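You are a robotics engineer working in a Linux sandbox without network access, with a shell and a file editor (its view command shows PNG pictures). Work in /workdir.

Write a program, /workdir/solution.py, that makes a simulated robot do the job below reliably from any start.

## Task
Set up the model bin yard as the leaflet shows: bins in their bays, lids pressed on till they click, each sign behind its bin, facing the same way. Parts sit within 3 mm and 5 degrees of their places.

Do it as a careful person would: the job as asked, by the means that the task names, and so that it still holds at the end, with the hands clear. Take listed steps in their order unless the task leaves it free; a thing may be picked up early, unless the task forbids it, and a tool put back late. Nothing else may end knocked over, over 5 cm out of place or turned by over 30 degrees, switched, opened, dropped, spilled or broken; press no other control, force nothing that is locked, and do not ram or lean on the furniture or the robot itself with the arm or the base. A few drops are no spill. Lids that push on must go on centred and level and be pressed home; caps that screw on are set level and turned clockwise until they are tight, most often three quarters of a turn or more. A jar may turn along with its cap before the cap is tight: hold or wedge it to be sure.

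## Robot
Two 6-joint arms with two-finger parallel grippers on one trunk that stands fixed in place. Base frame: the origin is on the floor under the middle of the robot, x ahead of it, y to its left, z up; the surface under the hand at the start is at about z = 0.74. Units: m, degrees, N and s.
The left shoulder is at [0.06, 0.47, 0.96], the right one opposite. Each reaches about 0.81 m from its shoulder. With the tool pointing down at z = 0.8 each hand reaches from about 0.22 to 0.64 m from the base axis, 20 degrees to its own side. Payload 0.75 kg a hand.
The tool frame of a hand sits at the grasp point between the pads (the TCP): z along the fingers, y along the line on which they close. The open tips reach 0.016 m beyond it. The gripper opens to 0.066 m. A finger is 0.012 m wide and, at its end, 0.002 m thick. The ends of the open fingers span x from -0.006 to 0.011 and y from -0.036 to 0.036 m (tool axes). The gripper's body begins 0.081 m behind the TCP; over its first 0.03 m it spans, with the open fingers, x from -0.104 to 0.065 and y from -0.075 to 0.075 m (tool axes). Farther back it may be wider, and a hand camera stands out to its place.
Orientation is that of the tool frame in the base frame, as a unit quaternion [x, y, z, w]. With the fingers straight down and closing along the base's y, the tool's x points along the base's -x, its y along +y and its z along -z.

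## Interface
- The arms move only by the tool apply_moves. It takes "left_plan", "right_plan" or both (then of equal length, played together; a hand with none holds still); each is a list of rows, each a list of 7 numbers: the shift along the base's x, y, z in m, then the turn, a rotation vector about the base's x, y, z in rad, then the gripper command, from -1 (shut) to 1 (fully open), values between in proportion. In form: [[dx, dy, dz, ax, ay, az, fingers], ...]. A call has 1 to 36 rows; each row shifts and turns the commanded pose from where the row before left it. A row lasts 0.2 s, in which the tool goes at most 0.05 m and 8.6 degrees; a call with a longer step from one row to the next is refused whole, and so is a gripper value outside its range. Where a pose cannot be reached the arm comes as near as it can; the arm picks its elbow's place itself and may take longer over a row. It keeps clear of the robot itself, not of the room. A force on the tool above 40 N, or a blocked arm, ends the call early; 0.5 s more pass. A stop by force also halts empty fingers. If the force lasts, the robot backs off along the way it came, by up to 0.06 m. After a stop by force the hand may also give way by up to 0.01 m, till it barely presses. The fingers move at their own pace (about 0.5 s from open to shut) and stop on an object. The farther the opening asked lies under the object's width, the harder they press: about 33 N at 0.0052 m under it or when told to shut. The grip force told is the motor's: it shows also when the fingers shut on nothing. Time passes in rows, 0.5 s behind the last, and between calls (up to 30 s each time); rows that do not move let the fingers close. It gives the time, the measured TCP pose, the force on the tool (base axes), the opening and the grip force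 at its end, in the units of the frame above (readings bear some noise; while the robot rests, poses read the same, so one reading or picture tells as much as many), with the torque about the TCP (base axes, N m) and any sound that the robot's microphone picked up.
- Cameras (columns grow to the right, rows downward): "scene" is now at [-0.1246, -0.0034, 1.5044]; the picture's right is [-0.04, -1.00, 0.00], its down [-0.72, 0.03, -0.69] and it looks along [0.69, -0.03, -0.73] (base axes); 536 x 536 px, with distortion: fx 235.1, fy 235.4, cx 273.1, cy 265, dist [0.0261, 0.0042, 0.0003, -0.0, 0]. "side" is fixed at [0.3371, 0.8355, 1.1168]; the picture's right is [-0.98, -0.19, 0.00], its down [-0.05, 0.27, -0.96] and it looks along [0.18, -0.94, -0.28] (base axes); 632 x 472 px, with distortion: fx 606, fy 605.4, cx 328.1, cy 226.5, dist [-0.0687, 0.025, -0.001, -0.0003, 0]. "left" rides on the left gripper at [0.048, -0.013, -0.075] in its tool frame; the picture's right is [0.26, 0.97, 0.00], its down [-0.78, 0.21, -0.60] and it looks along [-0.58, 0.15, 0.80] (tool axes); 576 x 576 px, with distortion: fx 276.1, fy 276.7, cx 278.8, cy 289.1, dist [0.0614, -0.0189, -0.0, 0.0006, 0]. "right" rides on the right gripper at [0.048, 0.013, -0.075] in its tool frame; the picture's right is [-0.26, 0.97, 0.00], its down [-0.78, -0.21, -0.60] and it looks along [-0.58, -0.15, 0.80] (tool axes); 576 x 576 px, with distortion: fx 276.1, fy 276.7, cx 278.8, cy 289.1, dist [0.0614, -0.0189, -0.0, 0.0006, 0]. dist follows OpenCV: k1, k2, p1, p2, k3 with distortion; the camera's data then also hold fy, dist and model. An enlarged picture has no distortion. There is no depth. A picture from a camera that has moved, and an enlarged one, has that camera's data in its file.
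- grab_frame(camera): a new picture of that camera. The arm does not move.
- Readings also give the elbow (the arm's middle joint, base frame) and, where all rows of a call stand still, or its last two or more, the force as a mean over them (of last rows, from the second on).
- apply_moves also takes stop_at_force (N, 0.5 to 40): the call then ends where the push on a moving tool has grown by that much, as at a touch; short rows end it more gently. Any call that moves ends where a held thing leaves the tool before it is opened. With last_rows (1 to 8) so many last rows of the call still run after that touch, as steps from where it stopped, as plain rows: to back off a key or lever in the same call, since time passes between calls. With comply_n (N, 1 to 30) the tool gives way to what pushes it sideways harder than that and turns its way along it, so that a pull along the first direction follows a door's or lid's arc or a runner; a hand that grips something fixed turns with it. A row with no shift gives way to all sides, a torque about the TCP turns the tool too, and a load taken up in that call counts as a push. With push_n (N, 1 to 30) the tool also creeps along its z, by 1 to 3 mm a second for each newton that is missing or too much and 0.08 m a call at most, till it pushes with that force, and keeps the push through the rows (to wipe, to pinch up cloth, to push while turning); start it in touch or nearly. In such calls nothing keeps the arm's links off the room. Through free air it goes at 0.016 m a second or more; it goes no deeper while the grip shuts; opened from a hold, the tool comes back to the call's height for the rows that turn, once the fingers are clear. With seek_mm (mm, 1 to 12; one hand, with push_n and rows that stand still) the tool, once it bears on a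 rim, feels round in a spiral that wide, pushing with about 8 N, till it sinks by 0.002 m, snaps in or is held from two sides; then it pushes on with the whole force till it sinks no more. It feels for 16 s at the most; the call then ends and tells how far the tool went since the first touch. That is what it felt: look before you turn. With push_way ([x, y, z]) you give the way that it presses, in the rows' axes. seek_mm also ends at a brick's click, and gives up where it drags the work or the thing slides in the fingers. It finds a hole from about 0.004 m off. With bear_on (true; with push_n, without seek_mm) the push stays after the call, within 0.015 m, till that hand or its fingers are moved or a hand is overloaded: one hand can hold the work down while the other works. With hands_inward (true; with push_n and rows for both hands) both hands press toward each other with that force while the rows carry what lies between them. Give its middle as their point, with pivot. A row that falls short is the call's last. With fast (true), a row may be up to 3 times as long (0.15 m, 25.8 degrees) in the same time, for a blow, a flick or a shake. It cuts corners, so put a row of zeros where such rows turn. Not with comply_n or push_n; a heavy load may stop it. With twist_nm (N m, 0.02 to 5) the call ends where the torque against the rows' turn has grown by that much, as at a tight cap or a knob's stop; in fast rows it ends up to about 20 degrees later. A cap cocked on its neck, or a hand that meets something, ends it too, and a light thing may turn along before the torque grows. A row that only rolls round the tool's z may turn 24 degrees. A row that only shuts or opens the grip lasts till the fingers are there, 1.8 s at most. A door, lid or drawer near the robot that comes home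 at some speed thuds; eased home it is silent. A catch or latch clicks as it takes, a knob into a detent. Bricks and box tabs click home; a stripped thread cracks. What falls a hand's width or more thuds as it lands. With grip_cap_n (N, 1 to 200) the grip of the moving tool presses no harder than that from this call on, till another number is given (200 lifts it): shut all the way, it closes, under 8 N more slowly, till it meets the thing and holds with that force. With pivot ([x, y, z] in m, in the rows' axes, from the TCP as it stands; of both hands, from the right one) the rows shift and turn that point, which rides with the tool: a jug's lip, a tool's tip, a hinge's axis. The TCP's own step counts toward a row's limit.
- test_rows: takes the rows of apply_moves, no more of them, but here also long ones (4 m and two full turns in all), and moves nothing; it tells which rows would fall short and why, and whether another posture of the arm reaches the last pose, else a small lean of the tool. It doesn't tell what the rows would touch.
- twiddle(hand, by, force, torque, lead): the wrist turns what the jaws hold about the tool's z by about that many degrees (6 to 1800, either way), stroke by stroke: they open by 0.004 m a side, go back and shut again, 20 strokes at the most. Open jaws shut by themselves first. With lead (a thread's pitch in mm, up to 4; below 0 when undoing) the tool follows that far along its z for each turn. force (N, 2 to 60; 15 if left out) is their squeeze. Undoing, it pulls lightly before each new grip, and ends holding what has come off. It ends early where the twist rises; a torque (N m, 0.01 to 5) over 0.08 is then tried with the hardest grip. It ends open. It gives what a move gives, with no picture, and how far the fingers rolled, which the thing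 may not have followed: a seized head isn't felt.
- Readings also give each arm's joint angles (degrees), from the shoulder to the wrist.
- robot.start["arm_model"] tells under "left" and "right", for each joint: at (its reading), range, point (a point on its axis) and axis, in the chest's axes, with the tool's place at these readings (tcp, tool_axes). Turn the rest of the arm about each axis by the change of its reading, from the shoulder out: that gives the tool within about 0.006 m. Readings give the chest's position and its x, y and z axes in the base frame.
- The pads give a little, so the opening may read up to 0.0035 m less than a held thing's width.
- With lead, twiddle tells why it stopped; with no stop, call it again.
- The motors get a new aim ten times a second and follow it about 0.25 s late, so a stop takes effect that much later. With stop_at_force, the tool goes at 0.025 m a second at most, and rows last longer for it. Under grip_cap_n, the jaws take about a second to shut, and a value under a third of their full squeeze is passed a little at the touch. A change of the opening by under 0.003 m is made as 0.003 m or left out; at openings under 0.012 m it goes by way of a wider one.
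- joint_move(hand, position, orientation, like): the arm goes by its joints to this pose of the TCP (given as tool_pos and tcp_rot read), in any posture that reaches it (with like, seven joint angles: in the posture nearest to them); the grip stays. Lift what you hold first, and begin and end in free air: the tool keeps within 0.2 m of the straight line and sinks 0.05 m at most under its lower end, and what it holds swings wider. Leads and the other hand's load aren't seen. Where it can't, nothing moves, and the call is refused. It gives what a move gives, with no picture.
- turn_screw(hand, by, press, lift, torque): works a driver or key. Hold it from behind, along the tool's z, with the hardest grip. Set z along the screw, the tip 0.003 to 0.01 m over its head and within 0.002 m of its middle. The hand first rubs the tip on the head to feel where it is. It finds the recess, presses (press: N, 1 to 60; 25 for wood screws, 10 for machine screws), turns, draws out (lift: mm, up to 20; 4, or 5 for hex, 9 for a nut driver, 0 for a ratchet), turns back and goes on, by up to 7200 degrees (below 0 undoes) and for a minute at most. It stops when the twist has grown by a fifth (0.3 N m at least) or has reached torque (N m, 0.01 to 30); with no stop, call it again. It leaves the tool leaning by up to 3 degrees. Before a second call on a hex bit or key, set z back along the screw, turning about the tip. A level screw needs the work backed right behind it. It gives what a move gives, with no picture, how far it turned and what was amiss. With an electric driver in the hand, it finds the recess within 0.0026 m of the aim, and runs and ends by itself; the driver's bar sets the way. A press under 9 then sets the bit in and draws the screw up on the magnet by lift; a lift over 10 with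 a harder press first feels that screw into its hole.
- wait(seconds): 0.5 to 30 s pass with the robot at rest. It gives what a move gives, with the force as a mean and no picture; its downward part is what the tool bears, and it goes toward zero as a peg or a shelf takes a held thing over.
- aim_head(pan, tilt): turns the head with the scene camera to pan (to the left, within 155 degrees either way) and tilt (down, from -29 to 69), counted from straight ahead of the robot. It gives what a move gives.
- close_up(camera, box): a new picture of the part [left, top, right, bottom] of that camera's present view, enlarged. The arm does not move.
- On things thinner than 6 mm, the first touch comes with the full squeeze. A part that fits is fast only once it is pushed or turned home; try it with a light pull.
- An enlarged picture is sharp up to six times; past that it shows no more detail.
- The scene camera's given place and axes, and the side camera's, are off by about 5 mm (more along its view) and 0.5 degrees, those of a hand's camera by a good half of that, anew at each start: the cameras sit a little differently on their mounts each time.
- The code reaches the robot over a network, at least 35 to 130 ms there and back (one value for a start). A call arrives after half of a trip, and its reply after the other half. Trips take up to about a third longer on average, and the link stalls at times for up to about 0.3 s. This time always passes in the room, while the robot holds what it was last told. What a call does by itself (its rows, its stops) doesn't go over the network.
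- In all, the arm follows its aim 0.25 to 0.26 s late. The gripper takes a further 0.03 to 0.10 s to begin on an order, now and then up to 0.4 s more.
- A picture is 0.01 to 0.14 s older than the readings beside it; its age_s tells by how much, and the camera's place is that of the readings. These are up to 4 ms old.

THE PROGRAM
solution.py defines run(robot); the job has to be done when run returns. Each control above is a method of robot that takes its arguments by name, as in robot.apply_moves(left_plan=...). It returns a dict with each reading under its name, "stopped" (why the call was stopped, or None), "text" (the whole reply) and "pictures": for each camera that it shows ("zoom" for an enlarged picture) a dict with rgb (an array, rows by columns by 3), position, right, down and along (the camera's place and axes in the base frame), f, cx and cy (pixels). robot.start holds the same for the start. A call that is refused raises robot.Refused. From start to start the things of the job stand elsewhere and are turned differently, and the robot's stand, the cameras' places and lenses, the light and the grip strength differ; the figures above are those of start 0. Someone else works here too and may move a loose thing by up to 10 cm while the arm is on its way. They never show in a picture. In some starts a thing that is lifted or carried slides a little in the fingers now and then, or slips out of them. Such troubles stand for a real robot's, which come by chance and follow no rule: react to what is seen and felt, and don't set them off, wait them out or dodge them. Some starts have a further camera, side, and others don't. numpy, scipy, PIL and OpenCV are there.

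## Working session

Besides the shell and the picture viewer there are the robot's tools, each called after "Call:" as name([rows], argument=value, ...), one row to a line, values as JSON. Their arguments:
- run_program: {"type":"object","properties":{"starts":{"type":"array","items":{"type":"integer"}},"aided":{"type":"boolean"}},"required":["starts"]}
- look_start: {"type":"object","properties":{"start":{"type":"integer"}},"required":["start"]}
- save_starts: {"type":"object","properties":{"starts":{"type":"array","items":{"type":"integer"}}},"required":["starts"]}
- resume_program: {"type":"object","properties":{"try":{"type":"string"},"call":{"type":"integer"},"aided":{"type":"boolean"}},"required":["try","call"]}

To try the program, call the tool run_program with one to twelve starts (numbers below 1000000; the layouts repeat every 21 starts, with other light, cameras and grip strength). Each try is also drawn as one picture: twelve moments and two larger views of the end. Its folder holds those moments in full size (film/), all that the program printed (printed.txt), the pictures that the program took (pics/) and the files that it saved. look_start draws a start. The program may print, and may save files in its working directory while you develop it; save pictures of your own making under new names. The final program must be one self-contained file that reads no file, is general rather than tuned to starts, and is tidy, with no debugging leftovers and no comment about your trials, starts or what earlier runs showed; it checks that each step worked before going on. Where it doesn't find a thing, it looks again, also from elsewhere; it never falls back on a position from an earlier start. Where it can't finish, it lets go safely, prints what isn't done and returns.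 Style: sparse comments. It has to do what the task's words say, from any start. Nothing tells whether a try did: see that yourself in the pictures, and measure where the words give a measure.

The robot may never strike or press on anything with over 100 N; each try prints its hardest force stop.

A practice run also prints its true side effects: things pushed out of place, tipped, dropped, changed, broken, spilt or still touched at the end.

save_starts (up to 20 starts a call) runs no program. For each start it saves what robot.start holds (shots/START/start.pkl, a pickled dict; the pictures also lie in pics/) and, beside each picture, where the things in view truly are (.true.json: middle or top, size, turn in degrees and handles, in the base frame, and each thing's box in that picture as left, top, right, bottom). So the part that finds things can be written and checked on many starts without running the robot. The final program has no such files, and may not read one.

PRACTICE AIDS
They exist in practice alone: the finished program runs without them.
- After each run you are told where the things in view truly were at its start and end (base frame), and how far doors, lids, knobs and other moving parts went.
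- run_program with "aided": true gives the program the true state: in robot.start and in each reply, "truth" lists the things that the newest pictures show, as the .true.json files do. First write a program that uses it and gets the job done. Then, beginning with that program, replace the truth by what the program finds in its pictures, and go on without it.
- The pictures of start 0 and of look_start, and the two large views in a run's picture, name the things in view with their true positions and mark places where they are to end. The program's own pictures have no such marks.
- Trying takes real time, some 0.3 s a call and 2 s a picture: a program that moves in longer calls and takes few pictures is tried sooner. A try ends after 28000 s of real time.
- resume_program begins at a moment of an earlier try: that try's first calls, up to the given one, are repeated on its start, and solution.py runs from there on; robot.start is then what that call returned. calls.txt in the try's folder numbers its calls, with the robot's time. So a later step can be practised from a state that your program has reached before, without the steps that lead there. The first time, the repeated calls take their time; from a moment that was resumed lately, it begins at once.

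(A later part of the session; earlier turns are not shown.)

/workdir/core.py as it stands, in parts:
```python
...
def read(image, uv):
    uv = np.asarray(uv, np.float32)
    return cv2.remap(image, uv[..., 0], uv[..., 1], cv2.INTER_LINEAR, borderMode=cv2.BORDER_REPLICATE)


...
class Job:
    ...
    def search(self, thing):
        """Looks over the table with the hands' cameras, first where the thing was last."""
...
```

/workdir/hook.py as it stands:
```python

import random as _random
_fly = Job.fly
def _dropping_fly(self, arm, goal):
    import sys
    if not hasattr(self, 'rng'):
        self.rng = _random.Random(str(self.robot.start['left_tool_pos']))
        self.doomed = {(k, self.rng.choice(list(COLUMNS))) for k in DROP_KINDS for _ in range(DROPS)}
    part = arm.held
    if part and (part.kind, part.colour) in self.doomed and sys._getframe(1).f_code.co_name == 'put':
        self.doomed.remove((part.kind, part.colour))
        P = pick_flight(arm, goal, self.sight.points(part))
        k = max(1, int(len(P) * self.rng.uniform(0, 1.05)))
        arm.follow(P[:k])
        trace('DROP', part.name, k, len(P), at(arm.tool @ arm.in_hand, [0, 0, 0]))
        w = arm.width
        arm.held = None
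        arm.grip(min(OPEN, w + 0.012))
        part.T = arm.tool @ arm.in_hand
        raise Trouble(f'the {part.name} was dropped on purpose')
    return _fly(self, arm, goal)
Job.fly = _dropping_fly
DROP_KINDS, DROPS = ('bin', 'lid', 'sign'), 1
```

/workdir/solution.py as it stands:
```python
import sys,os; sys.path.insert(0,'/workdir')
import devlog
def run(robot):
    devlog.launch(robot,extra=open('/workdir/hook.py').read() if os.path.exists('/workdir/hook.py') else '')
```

```bash
cd /workdir && cat src/i_job.py; cat t/result.py; cat t/pics.py; cat t/rep.py
```

```text
# ---------------------------------------------------------------- the job

# where the base has to stand for an arm to work on it
STATIONS = {'left': flat(0.325, 0.15, TABLE, -90 * DEG), 'right': flat(0.325, -0.15, TABLE, -90 * DEG)}


class Job:
    def __init__(self, robot):
        self.robot = robot
        self.arms = [Arm(robot, side) for side in STATIONS]
        self.sight = Sight(robot, self.arms)
        self.base, self.parts = self.sight.base, self.sight.parts
        self.known = []

    def fly(self, arm, goal):
        if not arm.follow(pick_flight(arm, goal, self.sight.points(arm.held))):
            raise Trouble(f'the {arm.side} arm was stopped on its way')

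    def park(self, *arms):
        for arm in arms:
            rest = shifted(arm.rest, -0.13 * UP) if arm.held else arm.rest
            if norm(gap(arm.tool, rest)[:3]) > 0.03:
                self.fly(arm, rest)

    def use(self, arm):
        self.park(*(other for other in self.arms if other is not arm))

    def by_distance(self, point):
        return sorted(self.arms, key=lambda arm: norm(arm.shoulder - point))

    def lookouts(self, arm, target, height=0.93):
        return viewpoints(arm, target, height + (0.1 if arm.held else 0))

    # looking about

    def study_base(self, looks, arm=None):
        """Looks at the base from several sides."""
        if arm is None or not self.lookouts(arm, self.base.centre()):
            arm = self.by_distance(self.base.centre())[0]
        self.use(arm)
        good = 0
        for T in self.lookouts(arm, self.base.centre()):
            self.fly(arm, T)
            good += self.sight.see_base(arm, self.sight.look(arm), 25 if good else 50) is not None
            if good == looks:
                break
        if not good:
            raise Trouble('the base is not where it was')
        if good > 1 and arm not in self.known:
            self.known.append(arm)

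    def search(self, thing):
        """Looks over the table with the hands' cameras, first where the thing was last."""
        targets = [np.array([x, y, TABLE]) for y in (0.45, 0.15, -0.15, -0.45) for x in (0.35, 0.6)]
        if thing.last_seen is not None:
            targets = sorted([thing.last_seen, *targets], key=lambda target: norm(target - thing.last_seen))
        for target in targets:
            arm = self.by_distance(target)[0]
            self.use(arm)
            for T in self.lookouts(arm, target, 0.98)[:2]:
                self.fly(arm, T)
                view, hands = self.sight.look(arm), fingers_at(arm.tool, arm.width)
                if self.sight.find_base(view, hands) if thing is self.base else self.sight.find_part(view, thing, hands) > 0.5:
                    return
        raise Trouble(f'the {thing.name} is not to be seen')

    def survey(self):
        self.park(*self.arms)
        if not self.sight.find_base(self.sight.overview()):
            self.search(self.base)
        self.study_base(1 if self.known else 3)
        self.sight.mend_scene_camera()
        self.sight.find_parts()
        self.sight.map_floor()

    # gripping

    def seize(self, arm, thing, grasp):
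        arm.grip(0, grip_cap_n=100)
        trace('grip', thing.name, arm.width, (gap(arm.tool, thing.T @ grasp.T) / UNITS).round(1))
        if abs(arm.width - grasp.width) > 4.5 * MM:
            self.let_go(arm, grasp.opening)
            raise Trouble(f'the fingers missed the {thing.name}')
        arm.held, arm.held_width, arm.in_hand, arm.held_over = thing, arm.width, inv(arm.tool) @ thing.T, False

    def let_go(self, arm, opening):
        arm.release(opening)
        arm.travel([backed(arm.tool, 0.05)])

    def approach(self, arm, thing, grasp):
        """Brings the open hand close before the thing; False if it lies otherwise than the grasp was planned for."""
        sight, planned = self.sight, thing.T
        if abs(arm.width - grasp.opening) > 2 * MM:
            arm.grip(grasp.opening)
        self.fly(arm, backed(planned @ grasp.T, 0.05))
        for number in range(5):
            before, view = thing.T, sight.look(arm)
            if thing is self.base:
                sight.need_base(arm, view)
            elif not sight.see_loose(arm, view, thing, 0 if number else 40):
                thing.lose()
                raise Trouble(f'the {thing.name} is not where it was')
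            elif not number:
                sight.see_neighbours(arm, view, thing)
            change, close = gap(planned, thing.T), backed(thing.T @ grasp.T, 0.035)
            if norm(change[:3]) > 0.018 or norm(change[3:]) > 10 * DEG or arm.margin(thing.T @ grasp.T) < 0:
                return False
            aside = at(inv(close), arm.tool[:3, 3])[:2]
            if number and norm(gap(before, thing.T)[:3]) < 4 * MM and norm(aside) < 4.5 * MM:
                return True
            arm.settle(close, 4 * MM, 2) if number else arm.travel([close])
        return False

    def clasp(self, arm, thing, grasp):
        arm.travel([thing.T @ grasp.T], 0.012)
        arm.settle(thing.T @ grasp.T, 1.5 * MM, 2)
        self.seize(arm, thing, grasp)

    # moving the base

    def bring_base(self, station):
        """Slides the base over the table to the station."""
        sight, base = self.sight, self.base
        riders = [part for part in self.parts if part.home]
        loose = [part for part in self.parts if not part.home]
        for _ in range(9):
            off = gap(base.T, station)
            trace('base off', off / UNITS)
            if norm(off[:2]) < 0.025 and abs(off[5]) < 8 * DEG:
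                return
            route = slide_route(sight.space, base.T, station, max(0.6, at(base.T, base.shape.V)[:, 0].max() + 0.015))
            arm, grasp, count = pick_slide(self.arms, route, at(inv(base.T), sight.points(base, *loose)), sight.points(base, *riders))
            trace('slide', arm.side, at(grasp.T, FINGERTIP) / MM, grasp.T[:3, 2], count, len(route))
            self.use(arm)
            if arm not in self.known:
                self.study_base(3, arm)
            if self.approach(arm, base, grasp):
                self.clasp(arm, base, grasp)
                self.drag(arm, grasp, route[:count])
                self.study_base(1, arm)
        raise Trouble('the base does not come within reach')

    def drag(self, arm, grasp, route):
        sight, base = self.sight, self.base
        tip, lift = at(grasp.T, FINGERTIP), grasp.lift
        arm.brace()

        def hold(T, lag, lift):
            # with part of its weight taken off the table, the base follows the hand
            tool = T @ about(tip, np.r_[0, 0, 0, UP * lag]) @ grasp.T
            return shifted(tool, UP * lift * norm((tool[:3, 3] - arm.shoulder)[:2]) ** 2)

        try:
            arm.bear([hold(base.T, 0, lift)], 0.005)
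            for stretch in np.array_split(route[1:], (len(route) + 3) // 5) + [route[-1:]]:
                off = gap(base.T @ grasp.T, arm.tool)
                lift -= 4 * max(0, off[2] - 3 * MM)
                goals = [hold(T, off[5], lift) for T in stretch]
                if min(map(arm.margin, goals)) < -DEG or abs(off[5]) > 18 * DEG:
                    break
                free = arm.bear(goals)
                if not sight.track_base(arm) or not free:
                    break
            arm.bear([hold(base.T, gap(base.T @ grasp.T, arm.tool)[5] / 2, 0)], 0.005)
        except Trouble as trouble:
            print(trouble)
            trace('TROUBLE', trouble)
        self.let_go(arm, grasp.opening)
        sight.forget_base()

    # placing a part

    def take(self, arm, part, grasp):
        self.clasp(arm, part, grasp)
        arm.in_hand[1, 3] -= at(inv(arm.tool), part.centre())[1]
        part.taken_from = arm.tool @ arm.in_hand
        arm.travel([shifted(arm.tool, UP * 0.033)], 0.011)
        self.sight.see_held(arm, self.sight.look(arm), spread(2, 2, 4, 3))

    def aim(self, arm, prior):
        """Looks at the base and at the held part; gives the base's pose as seen."""
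        view = self.sight.look(arm)
        base = self.sight.need_base(arm, view)
        self.sight.see_held(arm, view, prior)
        return base

    def line_up(self, arm, part, base):
        """Brings the held part just over its place, and gives that place."""
        goal = part.place(base)
        for _ in range(4):
            above = shifted(goal @ ENTRIES[part.kind], UP * (DEPTHS[part.kind] + 0.007))
            if arm.margin(above @ inv(arm.in_hand)) < 0:
                raise Trouble(f'the place of the {part.name} is out of reach')
            arm.settle(above @ inv(arm.in_hand), 1.5 * MM, 2)
            goal = part.place(self.aim(arm, spread(1, 1, 1, 1)))
            off = gap(goal @ ENTRIES[part.kind], part.T)
            trace('above', (off / UNITS).round(1))
            if norm(off[:2]) < 3.5 * MM and norm(off[3:]) < 1.8 * DEG:
                break
        return goal

    def lower(self, arm, goal, depth, entry, feel):
        """Lowers the held part into an opening of that depth; False if it stays up on the rim."""
        def off(T):
            return gap(T, arm.tool @ arm.in_hand)

        for height in np.array([5, 3.5, 3, 2.5, 4, 2.5]) * MM:
            if norm(off(entry)[:2]) < 0.7 * MM and off(entry)[2] < depth + 7 * MM:
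                break
            arm.nudge(shifted(entry, UP * (depth + height)) @ inv(arm.in_hand))
            trace('hover', (off(entry) / UNITS).round(1))
        rim = depth - min(2.7 * MM, depth / 4)
        for _ in range(2):
            if off(goal)[2] > rim:
                arm.nudge(shifted(arm.tool, UP * (depth - 4.5 * MM - off(goal)[2])))
                trace('enter', (off(entry) / UNITS).round(1), arm.force)
        if off(goal)[2] > rim and feel:
            arm.push(7, seek_mm=5)
            trace('sought', (off(entry) / UNITS).round(1), arm.force)
        if off(goal)[2] > rim:
            return False
        for _ in range(4):
            if off(goal)[2] > 1.5 * MM:
                arm.nudge(shifted(goal, UP * max(0, off(goal)[2] - 9 * MM)) @ inv(arm.in_hand))
                trace('down', (off(goal) / UNITS).round(1), arm.force)
            if off(goal)[2] < 4 * MM:
                break
        return True

    def press(self, arm, lid):
        for newtons in (18, 24, 30):
            if 'snap' not in arm.heard:
                arm.push(newtons)
                trace('pressed', newtons, arm.heard, (gap(lid.place(self.base.T), arm.tool @ arm.in_hand) / UNITS).round(1), arm.force)
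        lid.clicked |= 'snap' in arm.heard

    def put(self, arm, part, goal):
        """Takes the held part to its place, seats it, lets go and looks whether it sits right."""
        depth = DEPTHS[part.kind]
        self.fly(arm, shifted(goal, UP * (depth + 0.022)) @ inv(arm.in_hand))
        for number in range(8):
            goal = self.line_up(arm, part, self.aim(arm, spread(2, 2, 3, 2)))
            arm.heard = ''
            if self.lower(arm, goal, depth, goal @ ENTRIES[part.kind], number in (3, 6)):
                if part.kind == 'lid':
                    self.press(arm, part)
                    if part.clicked:
                        break
                else:
                    base = self.aim(arm, spread(1.5, 1.5, 2, 1))
                    trace('seen', (gap(part.place(base), part.T) / UNITS).round(1))
                    if part.seated(base, 7 * DEG):
                        break
            arm.travel([shifted(arm.tool, UP * (depth + 0.012 - gap(goal, arm.tool @ arm.in_hand)[2]))], 0.008)
        else:
            raise Trouble(f'the {part.name} does not go in')
        part.T = arm.tool @ arm.in_hand
        self.let_go(arm, arm.held_width + 0.012)
        view = self.sight.look(arm)
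        if not self.sight.see(arm, view, part, spread(2, 2, 2, 2)):
            part.lose()
            raise Trouble(f'the {part.name} is not seen in its place')
        self.judge(arm, view, part)
        trace('PLACED', part.name, part.home, (gap(part.place(self.base.T), part.T) / UNITS).round(1))

    def judge(self, arm, view, part):
        """Settles whether the part, as just seen in this view, is done."""
        in_view = inv(arm.tool) @ part.T
        base = self.sight.need_base(arm, view)
        part.T = arm.tool @ in_view
        part.home = part.clicked and part.seated(base, 8 * DEG) if part.kind == 'lid' else part.seated(base, 4 * DEG)
        if part.home:
            part.T = part.place(self.base.T)

    def leave(self, arm, goal):
        """Sets the held part down on the table, or a sign back into its holder."""
        part = arm.held
        depth = DEPTHS['sign'] if part.kind == 'sign' and lean_of(goal) < 20 * DEG else 0
        self.fly(arm, shifted(goal, UP * (depth + 0.02)) @ inv(arm.in_hand))
        for number in range(3):
            self.sight.see(arm, self.sight.look(arm), part, spread(2, 2, 3, 2))
            arm.settle(shifted(goal, UP * (depth + 0.007)) @ inv(arm.in_hand))
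            if not depth or self.lower(arm, goal, depth, goal, number > 0):
                break
        arm.settle(shifted(goal, -UP * MM) @ inv(arm.in_hand), 1.5 * MM, 2)
        part.T = arm.tool @ arm.in_hand
        self.let_go(arm, min(OPEN, arm.held_width + 0.016))
        trace('LEFT', part.name, miss(part))

    # the order of work

    def worker(self, todo):
        """The arm to go on with; the base is brought to it."""
        def effort(arm):
            off = gap(self.base.T, STATIONS[arm.side])
            ready = norm(off[:2]) < 0.035 and abs(off[5]) < 12 * DEG
            return min(norm(part.centre() - arm.shoulder) for part in todo) - 0.14 * ready, ready

        arm = min(self.arms, key=effort)
        if not effort(arm)[1]:
            self.bring_base(STATIONS[arm.side])
            self.study_base(3, arm)
        return arm

    def step(self, todo):
        """Takes one of the parts a step nearer to its place."""
        sight, arm = self.sight, self.worker(todo)
        merit, grasp, goal, part = top((*pick_grasp(arm, part, part.T, part.places(self.base.T), sight.points(part)), part) for part in todo)
        direct = grasp is not None
        if not direct:
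            part = min(todo, key=lambda each: len(each.failed_holds))
            points = sight.points(part)
            arm, grasp, goal = pick_stopover(arm, self.by_distance(part.centre()), part, part.places(self.base.T),
                                             free_spots(arm, sight.space, points), points)
        trace('TAKE', part.name, direct, merit, grasp.T[:3, 2], grasp.width)
        self.use(arm)
        if arm not in self.known:
            self.study_base(3, arm)
        try:
            if self.approach(arm, part, grasp):
                if norm(gap(part.T, part.place(self.base.T))[:3]) < 0.01:
                    view = sight.look(arm)
                    if sight.see(arm, view, part, spread(2, 2, 2, 2)):
                        self.judge(arm, view, part)
                if not part.home:
                    self.take(arm, part, grasp)
                    self.put(arm, part, goal) if direct else self.leave(arm, goal)
        except Trouble:
            part.failed_holds.append(grasp.T)
            raise

    def missing(self):
        """The parts of the first step that isn't done."""
        left = [part for part in self.parts if not part.home]
        return [part for part in left if part.kind == left[0].kind]

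    def deliver(self, arm):
        """Deals with a part that is still in the hand after a mishap."""
        part = arm.held
        goal = part.place(self.base.T)
        if part in self.missing() and not arm.held_over and reach_for(arm, goal @ inv(arm.in_hand), 0.045) > 2:
            arm.held_over = True
            self.use(arm)
            self.put(arm, part, goal)
        else:
            self.leave(arm, part.taken_from)

    def build(self):
        for arm in self.arms:
            if arm.held:
                self.deliver(arm)
        for _ in range(40):
            todo = self.missing()
            if not todo:
                return
            seen = [part for part in todo if part.T is not None]
            self.step(seen) if seen else self.search(todo[0])

    def withdraw(self):
        """Gets the hands up and away from whatever they were at."""
        for arm in self.arms:
            if arm.tool[2, 3] < 0.95:
                if arm.held in (None, self.base):
                    arm.release(max(arm.width + 0.012, 0.03))
                arm.travel([arm.raised(arm.tool, arm.tool[2, 3] + 0.04)], 0.012)

    def finish(self):
        self.withdraw()
        for arm in self.arms:
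            if arm.held:
                self.leave(arm, arm.held.taken_from)
        self.park(*self.arms)

    def attempt(self, *stages):
        try:
            for stage in stages:
                stage()
        except (Trouble, self.robot.Refused, np.linalg.LinAlgError) as trouble:
            print(trouble)
            trace('TROUBLE', trouble)
            return False
        return True

    def work(self):
        for _ in range(14):
            if self.attempt(self.withdraw, self.survey):
                if not self.missing():
                    break
                self.attempt(self.build)
        any(self.attempt(self.finish) for _ in range(3))
        left = [part.name for part in self.parts if not part.home]
        print('Not done: ' + ', '.join(left) if left else 'The bin yard is set up.')


def run(robot):
    Job(robot).work()
import sys,glob,re
for d in sorted(sum((glob.glob(f'/workdir/runs/{r}*') for r in sys.argv[1:]),[])):
    tr=open(d+'/trace.txt').read()
    tries=[(m.group(1),m.group(2).count('enter') and len(re.findall(r'(?:^(?!.*enter).*\n)(?=.*enter)',m.group(2),re.M))) for m in re.finditer(r'grip (\w+ (?:bin|lid|sign))(.*?)(?:PLACED|TROUBLE|LEFT)',tr,re.S)]
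    print(d.split('/')[-1],'placed',len(re.findall(r'PLACED.*True',tr)),'tries',''.join(str(n) for _,n in tries),'sought',tr.count('sought'),'pressed',' '.join(a+b[:1] for a,b in re.findall(r'pressed (\d+) (\w*)',tr)),'slides',tr.count('grip base'),re.findall(r'.*(?:TROUBLE|CRASH|cpu|LEFT|DROP|PLACED.*False).*',tr))
"""pics.py run:call[:x0,y0,x1,y1] ...: raw logged pictures"""
import sys,devlog,cv2,numpy as np
from dbg import sheet
ims=[];cache={}
for a in sys.argv[1:]:
    run,i,*c=a.split(':'); rp=cache.setdefault(run,None) or devlog.Replay(run); cache[run]=rp; i=int(i)%len(rp.calls)
    while not rp.calls[i][2].get('pictures'): i-=1
    im=next(iter(devlog.unpack(rp.calls[i][2])['pictures'].values()))['rgb'][...,::-1]
    if c: x0,y0,x1,y1=map(int,c[0].split(',')); im=im[y0:y1,x0:x1]
    im=cv2.resize(np.clip(im*(225/np.percentile(im,95)),0,255).astype(np.uint8),(520,520)); cv2.putText(im,f'{run[4:]}:{i}',(4,18),0,.6,(255,0,255),2); ims.append(im)
sheet(ims,min(3,len(ims)))
"""rep.py run used|new call call ...: replays and draws the state after these looks"""
import sys,devlog,glob,numpy as np,pickle
from dbg import draw,sheet
run,which=sys.argv[1:3]; want=set(map(int,sys.argv[3:]))
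rp=devlog.Replay(run)
src=open(rp.dir+'/core_used.py' if which=='used' else '/workdir/core.py').read()
ns={'__name__':'core'}; exec(compile(src,'core_used.py','exec'),ns)
ims=[]; pend={}; state={}
class P:
    def __init__(s): s.start=rp.start; s.Refused=rp.Refused; s.truth={}; s.calls=[0]; s.t=0; devlog.Proxy.keep(s,rp.start)
    def __getattr__(s,name):
        def call(**k):
            if name!='close_up' and pend:
                sight,arm,view,i=pend.pop('v')
                state[i]=dict(view=view.__dict__|{'maps':{}},things={t.name:t.T for t in [sight.base]+sight.parts},tool=arm.tool,width=arm.width)
                ims.append(draw(view,ns['Edges'](view,sight.bodies(),ns['fingers_at'](arm.tool,arm.width)),scale=1.5))
            if want and rp.i>=max(want) and name!='close_up': raise devlog.End('done')
            r=getattr(rp,name)(**k); s.calls.append(0); devlog.Proxy.keep(s,r); return r
        return call
p=P(); f=open('/tmp/trace.txt','w')
ns['trace']=lambda *a:print(f'[{rp.i}]',*a,file=f,flush=True); ns['miss']=lambda th:devlog.miss(p,th,ns)
look=ns['Sight'].look
def look2(s,arm):
    v=look(s,arm)
    if rp.i in want: pend['v']=(s,arm,v,rp.i)
    return v
ns['Sight'].look=look2
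try: ns['run'](p)
except devlog.End as e: print(e)
if ims: sheet(ims,min(len(ims),2 if len(ims)<5 else 3),size=800 if len(ims)<5 else 640)
pickle.dump(state,open('/tmp/state.pkl','wb'))
```

```bash
cd /workdir && mv hook.py hook_drop.py && cp solution.py wrapper.py && cp -r src /tmp/src_021 && cat > final.py <<'EOF'
"""Builds the self-contained solution.py from src/, without the debugging lines."""
import ast,glob,re
src=''.join(open(f).read() for f in sorted(glob.glob('/workdir/src/*.py')))
lines=src.split('\n'); drop=set()
def is_trace(n): return isinstance(n,ast.Expr) and isinstance(n.value,ast.Call) and getattr(n.value.func,'id','')=='trace'
for n in ast.walk(ast.parse(src)):
    if is_trace(n): drop|=set(range(n.lineno-1,n.end_lineno))
    elif isinstance(n,ast.FunctionDef) and n.name in('trace','miss'): drop|=set(range(n.lineno-3,n.end_lineno))
    elif isinstance(n,ast.Assign) and getattr(n.targets[0],'id','')=='odd': drop|=set(range(n.lineno-1,n.end_lineno))
    elif isinstance(n,ast.If) and all(map(is_trace,n.body)) and not n.orelse: drop|=set(range(n.lineno-1,n.end_lineno))
out='\n'.join(l for i,l in enumerate(lines) if i not in drop)
assert not re.search(r'\b(trace|miss|odd)\b',out), re.findall(r'.*\b(?:trace|miss|odd)\b.*',out)
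compile(out,'solution.py','exec')
open('/workdir/solution.py','w').write(out); print(len(out.split('\n')),'lines')
EOF
./py final.py && sed -n 80,100p solution.py && (python3 -m pyflakes solution.py 2>&1 | head); cat runs/021_start17*/trace.txt | grep -n -E "TAKE|TROUBLE|DROP|survey|check|!|PLACED" | head -120
```

```text
1755 lines
def wrap(a):
    return (a + np.pi) % (2 * np.pi) - np.pi


def norm(v):
    return float(np.linalg.norm(v))


def top(options):
    """The option with the highest first entry."""
    return max(options, key=lambda option: option[0])


# ---------------------------------------------------------------- pictures

TABLE, BOARD = 0.74, 0.748
# corners of the stretch of table that is searched, and of its white middle
FIELD = np.array([[0.15, -0.68], [0.95, 0.68]])
WHITE_TOP = np.array([[0.25, -0.55], [0.7, 0.33]])
# hue range in degrees and least saturation
TINTS = {'red': (-14, 11, 0.55), 'yellow': (39, 60, 0.64), 'green': (80, 155, 0.45),
python3.13: No module named pyflakes
9:[12 17s] survey blue bin 0.83 err[-1.2  3.6 -0.9] yaw -1.6 tilt 0.5/0
10:[12 17s] survey yellow bin 0.9 err[-1.3  2.9 -0.9] yaw 0.5 tilt 0.3/0
11:[12 17s] survey red bin 0.69 err[ 3.1  5.2 -0.3] yaw 91.1 tilt 0.4/0
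12:[12 17s] survey green bin 0.8 err[-1.   1.8 -1. ] yaw 0.7 tilt 0.2/0
13:[12 17s] survey blue lid 0.92 err[ 2.6  1.5 -0.1] yaw 0.6 tilt 0.3/0
14:[12 17s] survey yellow lid 0.87 err[ 2.6  2.2 -0.1] yaw 0.6 tilt 0.3/0
15:[12 17s] survey red lid 0.86 err[ 1.9  1.5 -0.3] yaw 0.6 tilt 0.2/0
16:[12 17s] survey green lid 0.86 err[ 1.9  2.1 -0.4] yaw 0.6 tilt 0.2/0
17:[12 17s] survey blue sign 0.75 err[ 7.   1.8 -3. ] yaw 1.1 tilt 0.3/0
18:[12 17s] survey yellow sign 0.71 err[ 6.   1.2 -2. ] yaw 0.0 tilt 0.2/0
19:[12 17s] survey red sign 0.87 err[ 6.3  1.3 -2.8] yaw 0.9 tilt 0.3/0
20:[12 17s] survey green sign 0.81 err[ 6.6  1.5 -2.3] yaw 0.9 tilt 0.1/0
21:[12 17s] survey red bin 0.71 err[-1.8  3.  -1. ] yaw 1.3 tilt 0.4/0
54:[58 100s] TAKE green bin True 23.969422345019474 [ 0.     0.174 -0.985] 0.047
69:[69 115s] DROP green bin 3 15 [0.523 0.218 0.845]
70:[70 116s]    ! ['heard: thud']
71:[70 116s] TROUBLE the green bin was dropped on purpose
76:[79 125s] check blue bin 0.91
77:[79 125s] check yellow bin 0.87
78:[79 125s] check red bin 0.71
79:[79 125s] check green bin 0.12
80:[79 125s] check blue lid 0.79
81:[79 125s] check yellow lid 0.77
82:[79 125s] check red lid 0.8
83:[79 125s] check green lid 0.83
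84:[79 125s] check blue sign 0.39
85:[79 125s] check yellow sign 0.35
86:[79 125s] check red sign 0.37
87:[79 125s] check green sign 0.32
88:[79 125s] survey green bin 0.82 err[-3.2  1.6 -1. ] yaw 0.4 tilt 0.1/0
89:[79 125s] survey blue sign 0.74 err[ 1.4  0.7 -3. ] yaw 1.0 tilt 0.4/0
90:[79 125s] survey yellow sign 0.72 err[-20.8  -0.9 -60.9] yaw 0.3 tilt 90.0/0
91:[79 125s] survey red sign 0.86 err[ 0.8  0.5 -2.9] yaw 0.7 tilt 0.2/0
92:[79 125s] survey green sign 0.72 err[ 0.6  0.4 -2.5] yaw 0.7 tilt 0.1/0
93:[79 125s] TAKE green bin True 23.974286408491466 [ 0.    -0.174 -0.985] 0.047
129:[103 170s] PLACED green bin True [0. 0. 0. 0. 0. 0.]
130:[103 170s] TAKE yellow bin True 22.79412236779822 [ 0.     0.174 -0.985] 0.047
161:[125 196s] PLACED yellow bin True [0. 0. 0. 0. 0. 0.]
162:[125 196s] TAKE blue bin True 21.932750719260973 [ 0.    -0.174 -0.985] 0.047
191:[148 224s] PLACED blue bin True [0. 0. 0. 0. 0. 0.]
192:[148 224s] TAKE red bin True 14.096186620290451 [-0.205  0.174 -0.963] 0.047
223:[171 248s] PLACED red bin True [0. 0. 0. 0. 0. 0.]
253:[211 302s] TAKE red lid True 21.176016418040433 [-0.  0. -1.] 0.011
278:[229 327s]    ! ['heard: snap']
284:[232 329s] PLACED red lid True [0. 0. 0. 0. 0. 0.]
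285:[232 329s] TAKE blue lid True 21.180937453958048 [-0.  0. -1.] 0.011
296:[243 346s] DROP blue lid 17 20 [ 0.342 -0.041  0.878]
297:[244 346s] TROUBLE the blue lid was dropped on purpose
302:[253 357s] check blue bin 0.93
303:[253 357s] check yellow bin 0.9
304:[253 357s] check red bin 0.81
305:[253 357s] check green bin 0.89
306:[253 357s] check blue lid 0.0
307:[253 357s] check yellow lid 0.9
308:[253 357s] check red lid 0.99
309:[253 357s] check green lid 0.91
310:[253 357s] check blue sign 0.29
311:[253 357s] check yellow sign 0.0
312:[253 357s] check red sign 0.29
313:[253 357s] check green sign 0.25
314:[253 357s] survey blue lid 0.75 err[-33.   42.2  48.6] yaw 23.8 tilt 0.3/90
315:[253 357s] survey blue sign 0.88 err[-387.3  286.8   -2. ] yaw 179.3 tilt 0.1/0
316:[253 357s] survey yellow sign 0.74 err[-25.4  -5.2 -61. ] yaw -0.1 tilt 90.0/0
317:[253 357s] survey red sign 0.96 err[-328.5  130.3   -2. ] yaw 178.7 tilt 0.0/0
318:[253 357s] survey green sign 0.72 err[-4.1 -4.2 -2.4] yaw 0.5 tilt 0.1/0
319:[253 357s] TAKE green lid True 21.18981668195481 [-0.  0. -1.] 0.011
327:[260 385s]    ! ['stopped in row 1 (right hand): the force on the tool passed its limit at 41 N (the readings are from after the stop); the commanded pose is now the measured one']
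329:[264 389s] TROUBLE the fingers missed the green lid
334:[273 399s] check blue bin 0.8
335:[273 399s] check yellow bin 0.9
336:[273 399s] check red bin 0.8
337:[273 399s] check green bin 0.89
338:[273 399s] check blue lid 0.96
339:[273 399s] check yellow lid 0.84
340:[273 399s] check red lid 0.97
341:[273 399s] check green lid 0.91
342:[273 399s] check blue sign 0.91
343:[273 399s] check yellow sign 0.9
344:[273 399s] check red sign 0.98
345:[273 399s] check green sign 0.68
346:[273 399s] survey green sign 0.72 err[-4.2 -3.8 -2.4] yaw 0.4 tilt 0.1/0
347:[273 399s] TAKE green lid True 21.120796345281555 [ 0.  0. -1.] 0.011
352:[281 415s]    ! ['stopped in row 1 (right hand): the force on the tool passed its limit at 40 N (the readings are from after the stop); the commanded pose is now the measured one']
354:[284 418s] TROUBLE the fingers missed the green lid
359:[293 427s] check blue bin 0.81
360:[293 427s] check yellow bin 0.91
361:[293 427s] check red bin 0.8
362:[293 427s] check green bin 0.89
363:[293 427s] check blue lid 0.96
364:[293 427s] check yellow lid 0.85
365:[293 427s] check red lid 0.97
366:[293 427s] check green lid 0.96
367:[293 427s] check blue sign 0.92
368:[293 427s] check yellow sign 0.9
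369:[293 427s] check red sign 0.97
370:[293 427s] check green sign 0.67
371:[293 427s] survey green sign 0.72 err[-4.4 -4.4 -2.3] yaw 0.5 tilt 0.1/0
372:[293 427s] TAKE green lid True 13.824348973302536 [ 0.087 -0.    -0.996] 0.011
380:[300 447s]    ! ['stopped in row 1 (right hand): the force on the tool passed its limit at 40 N (the readings are from after the stop); the commanded pose is now the measured one']
382:[304 451s] TROUBLE the fingers missed the green lid
387:[313 460s] check blue bin 0.8
388:[313 460s] check yellow bin 0.91
389:[313 460s] check red bin 0.8
390:[313 460s] check green bin 0.89
391:[313 460s] check blue lid 0.95
392:[313 460s] check yellow lid 0.85
393:[313 460s] check red lid 0.96
394:[313 460s] check green lid 0.91
395:[313 460s] check blue sign 0.9
396:[313 460s] check yellow sign 0.88
397:[313 460s] check red sign 0.97
398:[313 460s] check green sign 0.67
399:[313 460s] survey green sign 0.72 err[-4.2 -4.  -2.4] yaw 0.7 tilt 0.2/0
400:[313 460s] TAKE green lid True 13.73702099440297 [-0.174  0.    -0.985] 0.011
407:[324 478s]    ! ['stopped in row 1 (right hand): the force on the tool passed its limit at 40 N (the readings are from after the stop); the commanded pose is now the measured one']
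409:[327 481s] TROUBLE the fingers missed the green lid
414:[336 490s] check blue bin 0.8
415:[336 490s] check yellow bin 0.9
416:[336 490s] check red bin 0.8
417:[336 490s] check green bin 0.89
```

```bash
cd /workdir && ./py t/pics.py 021_start17:79 021_start17:253 021_start17:249 021_start17:248 021_start17:247 021_start17:259 && sed -n 296,330p runs/021_start17*/trace.txt | cut -c1-200
```

```text
[243 346s] DROP blue lid 17 20 [ 0.342 -0.041  0.878]
[244 346s] TROUBLE the blue lid was dropped on purpose
[251 353s] find base 0.84
[253 357s]   base right 0.95 468 [-3.4 -2.4 -0.  -0.   0.  -0.4]
[253 357s]     -> err[-6.4 -1.3  0. ] yaw 0.1 tilt 0.0/0 [ 0.3 -0.1 -0.  -1.3  2.   3.3]
[253 357s] mend 0.8917293233082707 593 [ 1.742 -0.96  -0.411  0.028 -0.038  0.371]
[253 357s] check blue bin 0.93
[253 357s] check yellow bin 0.9
[253 357s] check red bin 0.81
[253 357s] check green bin 0.89
[253 357s] check blue lid 0.0
[253 357s] check yellow lid 0.9
[253 357s] check red lid 0.99
[253 357s] check green lid 0.91
[253 357s] check blue sign 0.29
[253 357s] check yellow sign 0.0
[253 357s] check red sign 0.29
[253 357s] check green sign 0.25
[253 357s] survey blue lid 0.75 err[-33.   42.2  48.6] yaw 23.8 tilt 0.3/90
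[253 357s] survey blue sign 0.88 err[-387.3  286.8   -2. ] yaw 179.3 tilt 0.1/0
[253 357s] survey yellow sign 0.74 err[-25.4  -5.2 -61. ] yaw -0.1 tilt 90.0/0
[253 357s] survey red sign 0.96 err[-328.5  130.3   -2. ] yaw 178.7 tilt 0.0/0
[253 357s] survey green sign 0.72 err[-4.1 -4.2 -2.4] yaw 0.5 tilt 0.1/0
[253 357s] TAKE green lid True 21.18981668195481 [-0.  0. -1.] 0.011
[256 381s]    green lid 0.94 171 0.93 [-1.6 -0.2 -0.4  0.4  1.1  0.1]
[256 381s]     -> err[-7.2 -1.2 -1.3] yaw -0.2 tilt 0.9/0
[256 381s]    yellow lid 0.98 45 0.88 [ 0.2 -0.3 -0.1  0.1  0.   0.8]
[256 381s]     -> err[-7.5 -1.3 -1.6] yaw 0.6 tilt 0.7/0
[256 381s]    yellow sign 1.0 16 0.01 [-0.1  2.6 -0.3  0.  -0.   0.1]
[258 383s]    green lid 0.96 160 0.89 [-0.  -0.   0.1  0.3  0.9 -0.1]
[258 383s]     -> err[-7.2 -1.3 -1.2] yaw -0.3 tilt 1.8/0
[260 385s]    ! ['stopped in row 1 (right hand): the force on the tool passed its limit at 41 N (the readings are from after the stop); the commanded pose is now the measured one']
[262 387s] grip green lid 0.0 [-14.9  -0.6 -27.8  -1.    3.6   0.2]
[264 389s] TROUBLE the fingers missed the green lid
[271 395s] find base 0.9
```

View /tmp/m.png

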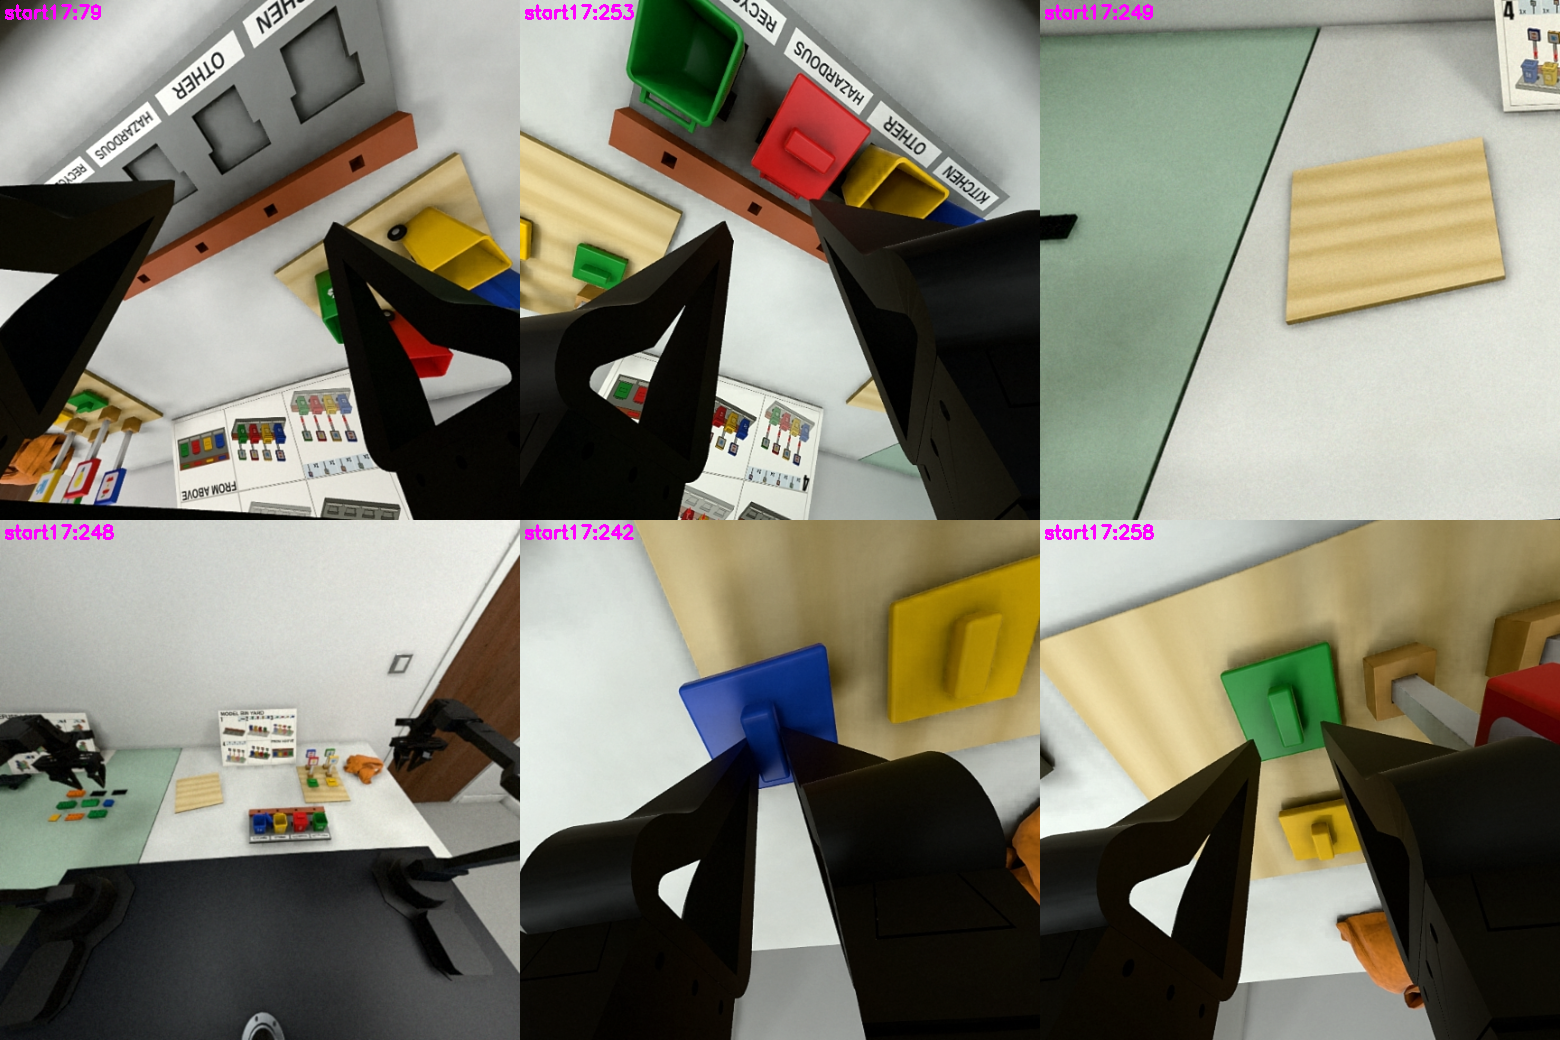

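```bash
cd /workdir && ls t/ runs/ && cat dbg.py && ls -t t/*.py | head -8
```

```text
runs/:
003_start1
004_start10
005_start0
006_start1
007_start1
007_start8
008_start22
009_start0
009_start5
010_start16
010_start2
010_start3
010_start4
010_start6
010_start8
011_start1
011_start2
011_start4
011_start6
012_start4
013_start4
014_start2
015_start4
016_start4
017_start4
018_start11
018_start12
018_start7
019_start13
019_start14
019_start15
019_start7
020_start1
020_start15
020_start19
020_start20
020_start3
020_start9
021_start17
021_start18
021_start21
021_start23

t/:
__init__.py
calbase.py
calbin.py
calfinger.py
callid.py
calsign.py
err.py
err2.py
nudges.py
pics.py
plan.py
rep.py
result.py
survey.py
import sys; sys.path.insert(0,'/workdir')
from core import *
import pickle,glob
np.set_printoptions(precision=3,suppress=True,linewidth=180)
def draw(view,E=None,reach=3,scale=1,crop=None,gain=1.):
    im=np.clip(view.rgb[...,::-1]*gain*220/view.white,0,255).astype(np.uint8)
    im=cv2.resize(im,None,fx=scale,fy=scale,interpolation=cv2.INTER_CUBIC)
    for e in ([] if E is None else E if isinstance(E,list) else [E]):
        if not e.count: continue
        d,w=e.match(view,reach)
        for uv,o,di,wi in zip(e.uv,e.out,d,w):
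            p=tuple(((uv+.5)*scale*16-8).astype(int))
            c=(255,0,255) if wi==0 else (0,255,0) if abs(di)<1 else (255,255,0)
            if wi>0: cv2.line(im,p,tuple(((uv+o*di+.5)*scale*16-8).astype(int)),c,1,cv2.LINE_AA,4)
            cv2.circle(im,p,int(14*scale**.5),c,-1,cv2.LINE_AA,4)
    return im
def sheet(ims,cols,out='/tmp/m.png',size=None):
    if size: ims=[cv2.resize(i,(size,int(size*i.shape[0]/i.shape[1])),interpolation=cv2.INTER_AREA) for i in ims]
    h=max(i.shape[0] for i in ims); w=max(i.shape[1] for i in ims); r=(len(ims)+cols-1)//cols
    W=np.zeros((h*r,w*cols,3),np.uint8)
    for k,i in enumerate(ims): W[k//cols*h:k//cols*h+i.shape[0],k%cols*w:k%cols*w+i.shape[1]]=i
    cv2.imwrite(out,W)
def log(run): return pickle.load(open(glob.glob(f'/workdir/runs/{run}*/log.pkl')[0],'rb'))
def tool_of(st,h): return pose(st[h+'_tool_pos'],Rotation.from_quat(st[h+'_tcp_rot']).as_matrix())
t/pics.py
t/result.py
t/nudges.py
t/rep.py
t/plan.py
t/__init__.py
t/survey.py
t/err2.py
```

```bash
cd /workdir && ./py t/pics.py 021_start17:483 021_start18:317 021_start21:278 021_start23:1162 021_start17:251 021_start17:250
```

```text
(no output)
```

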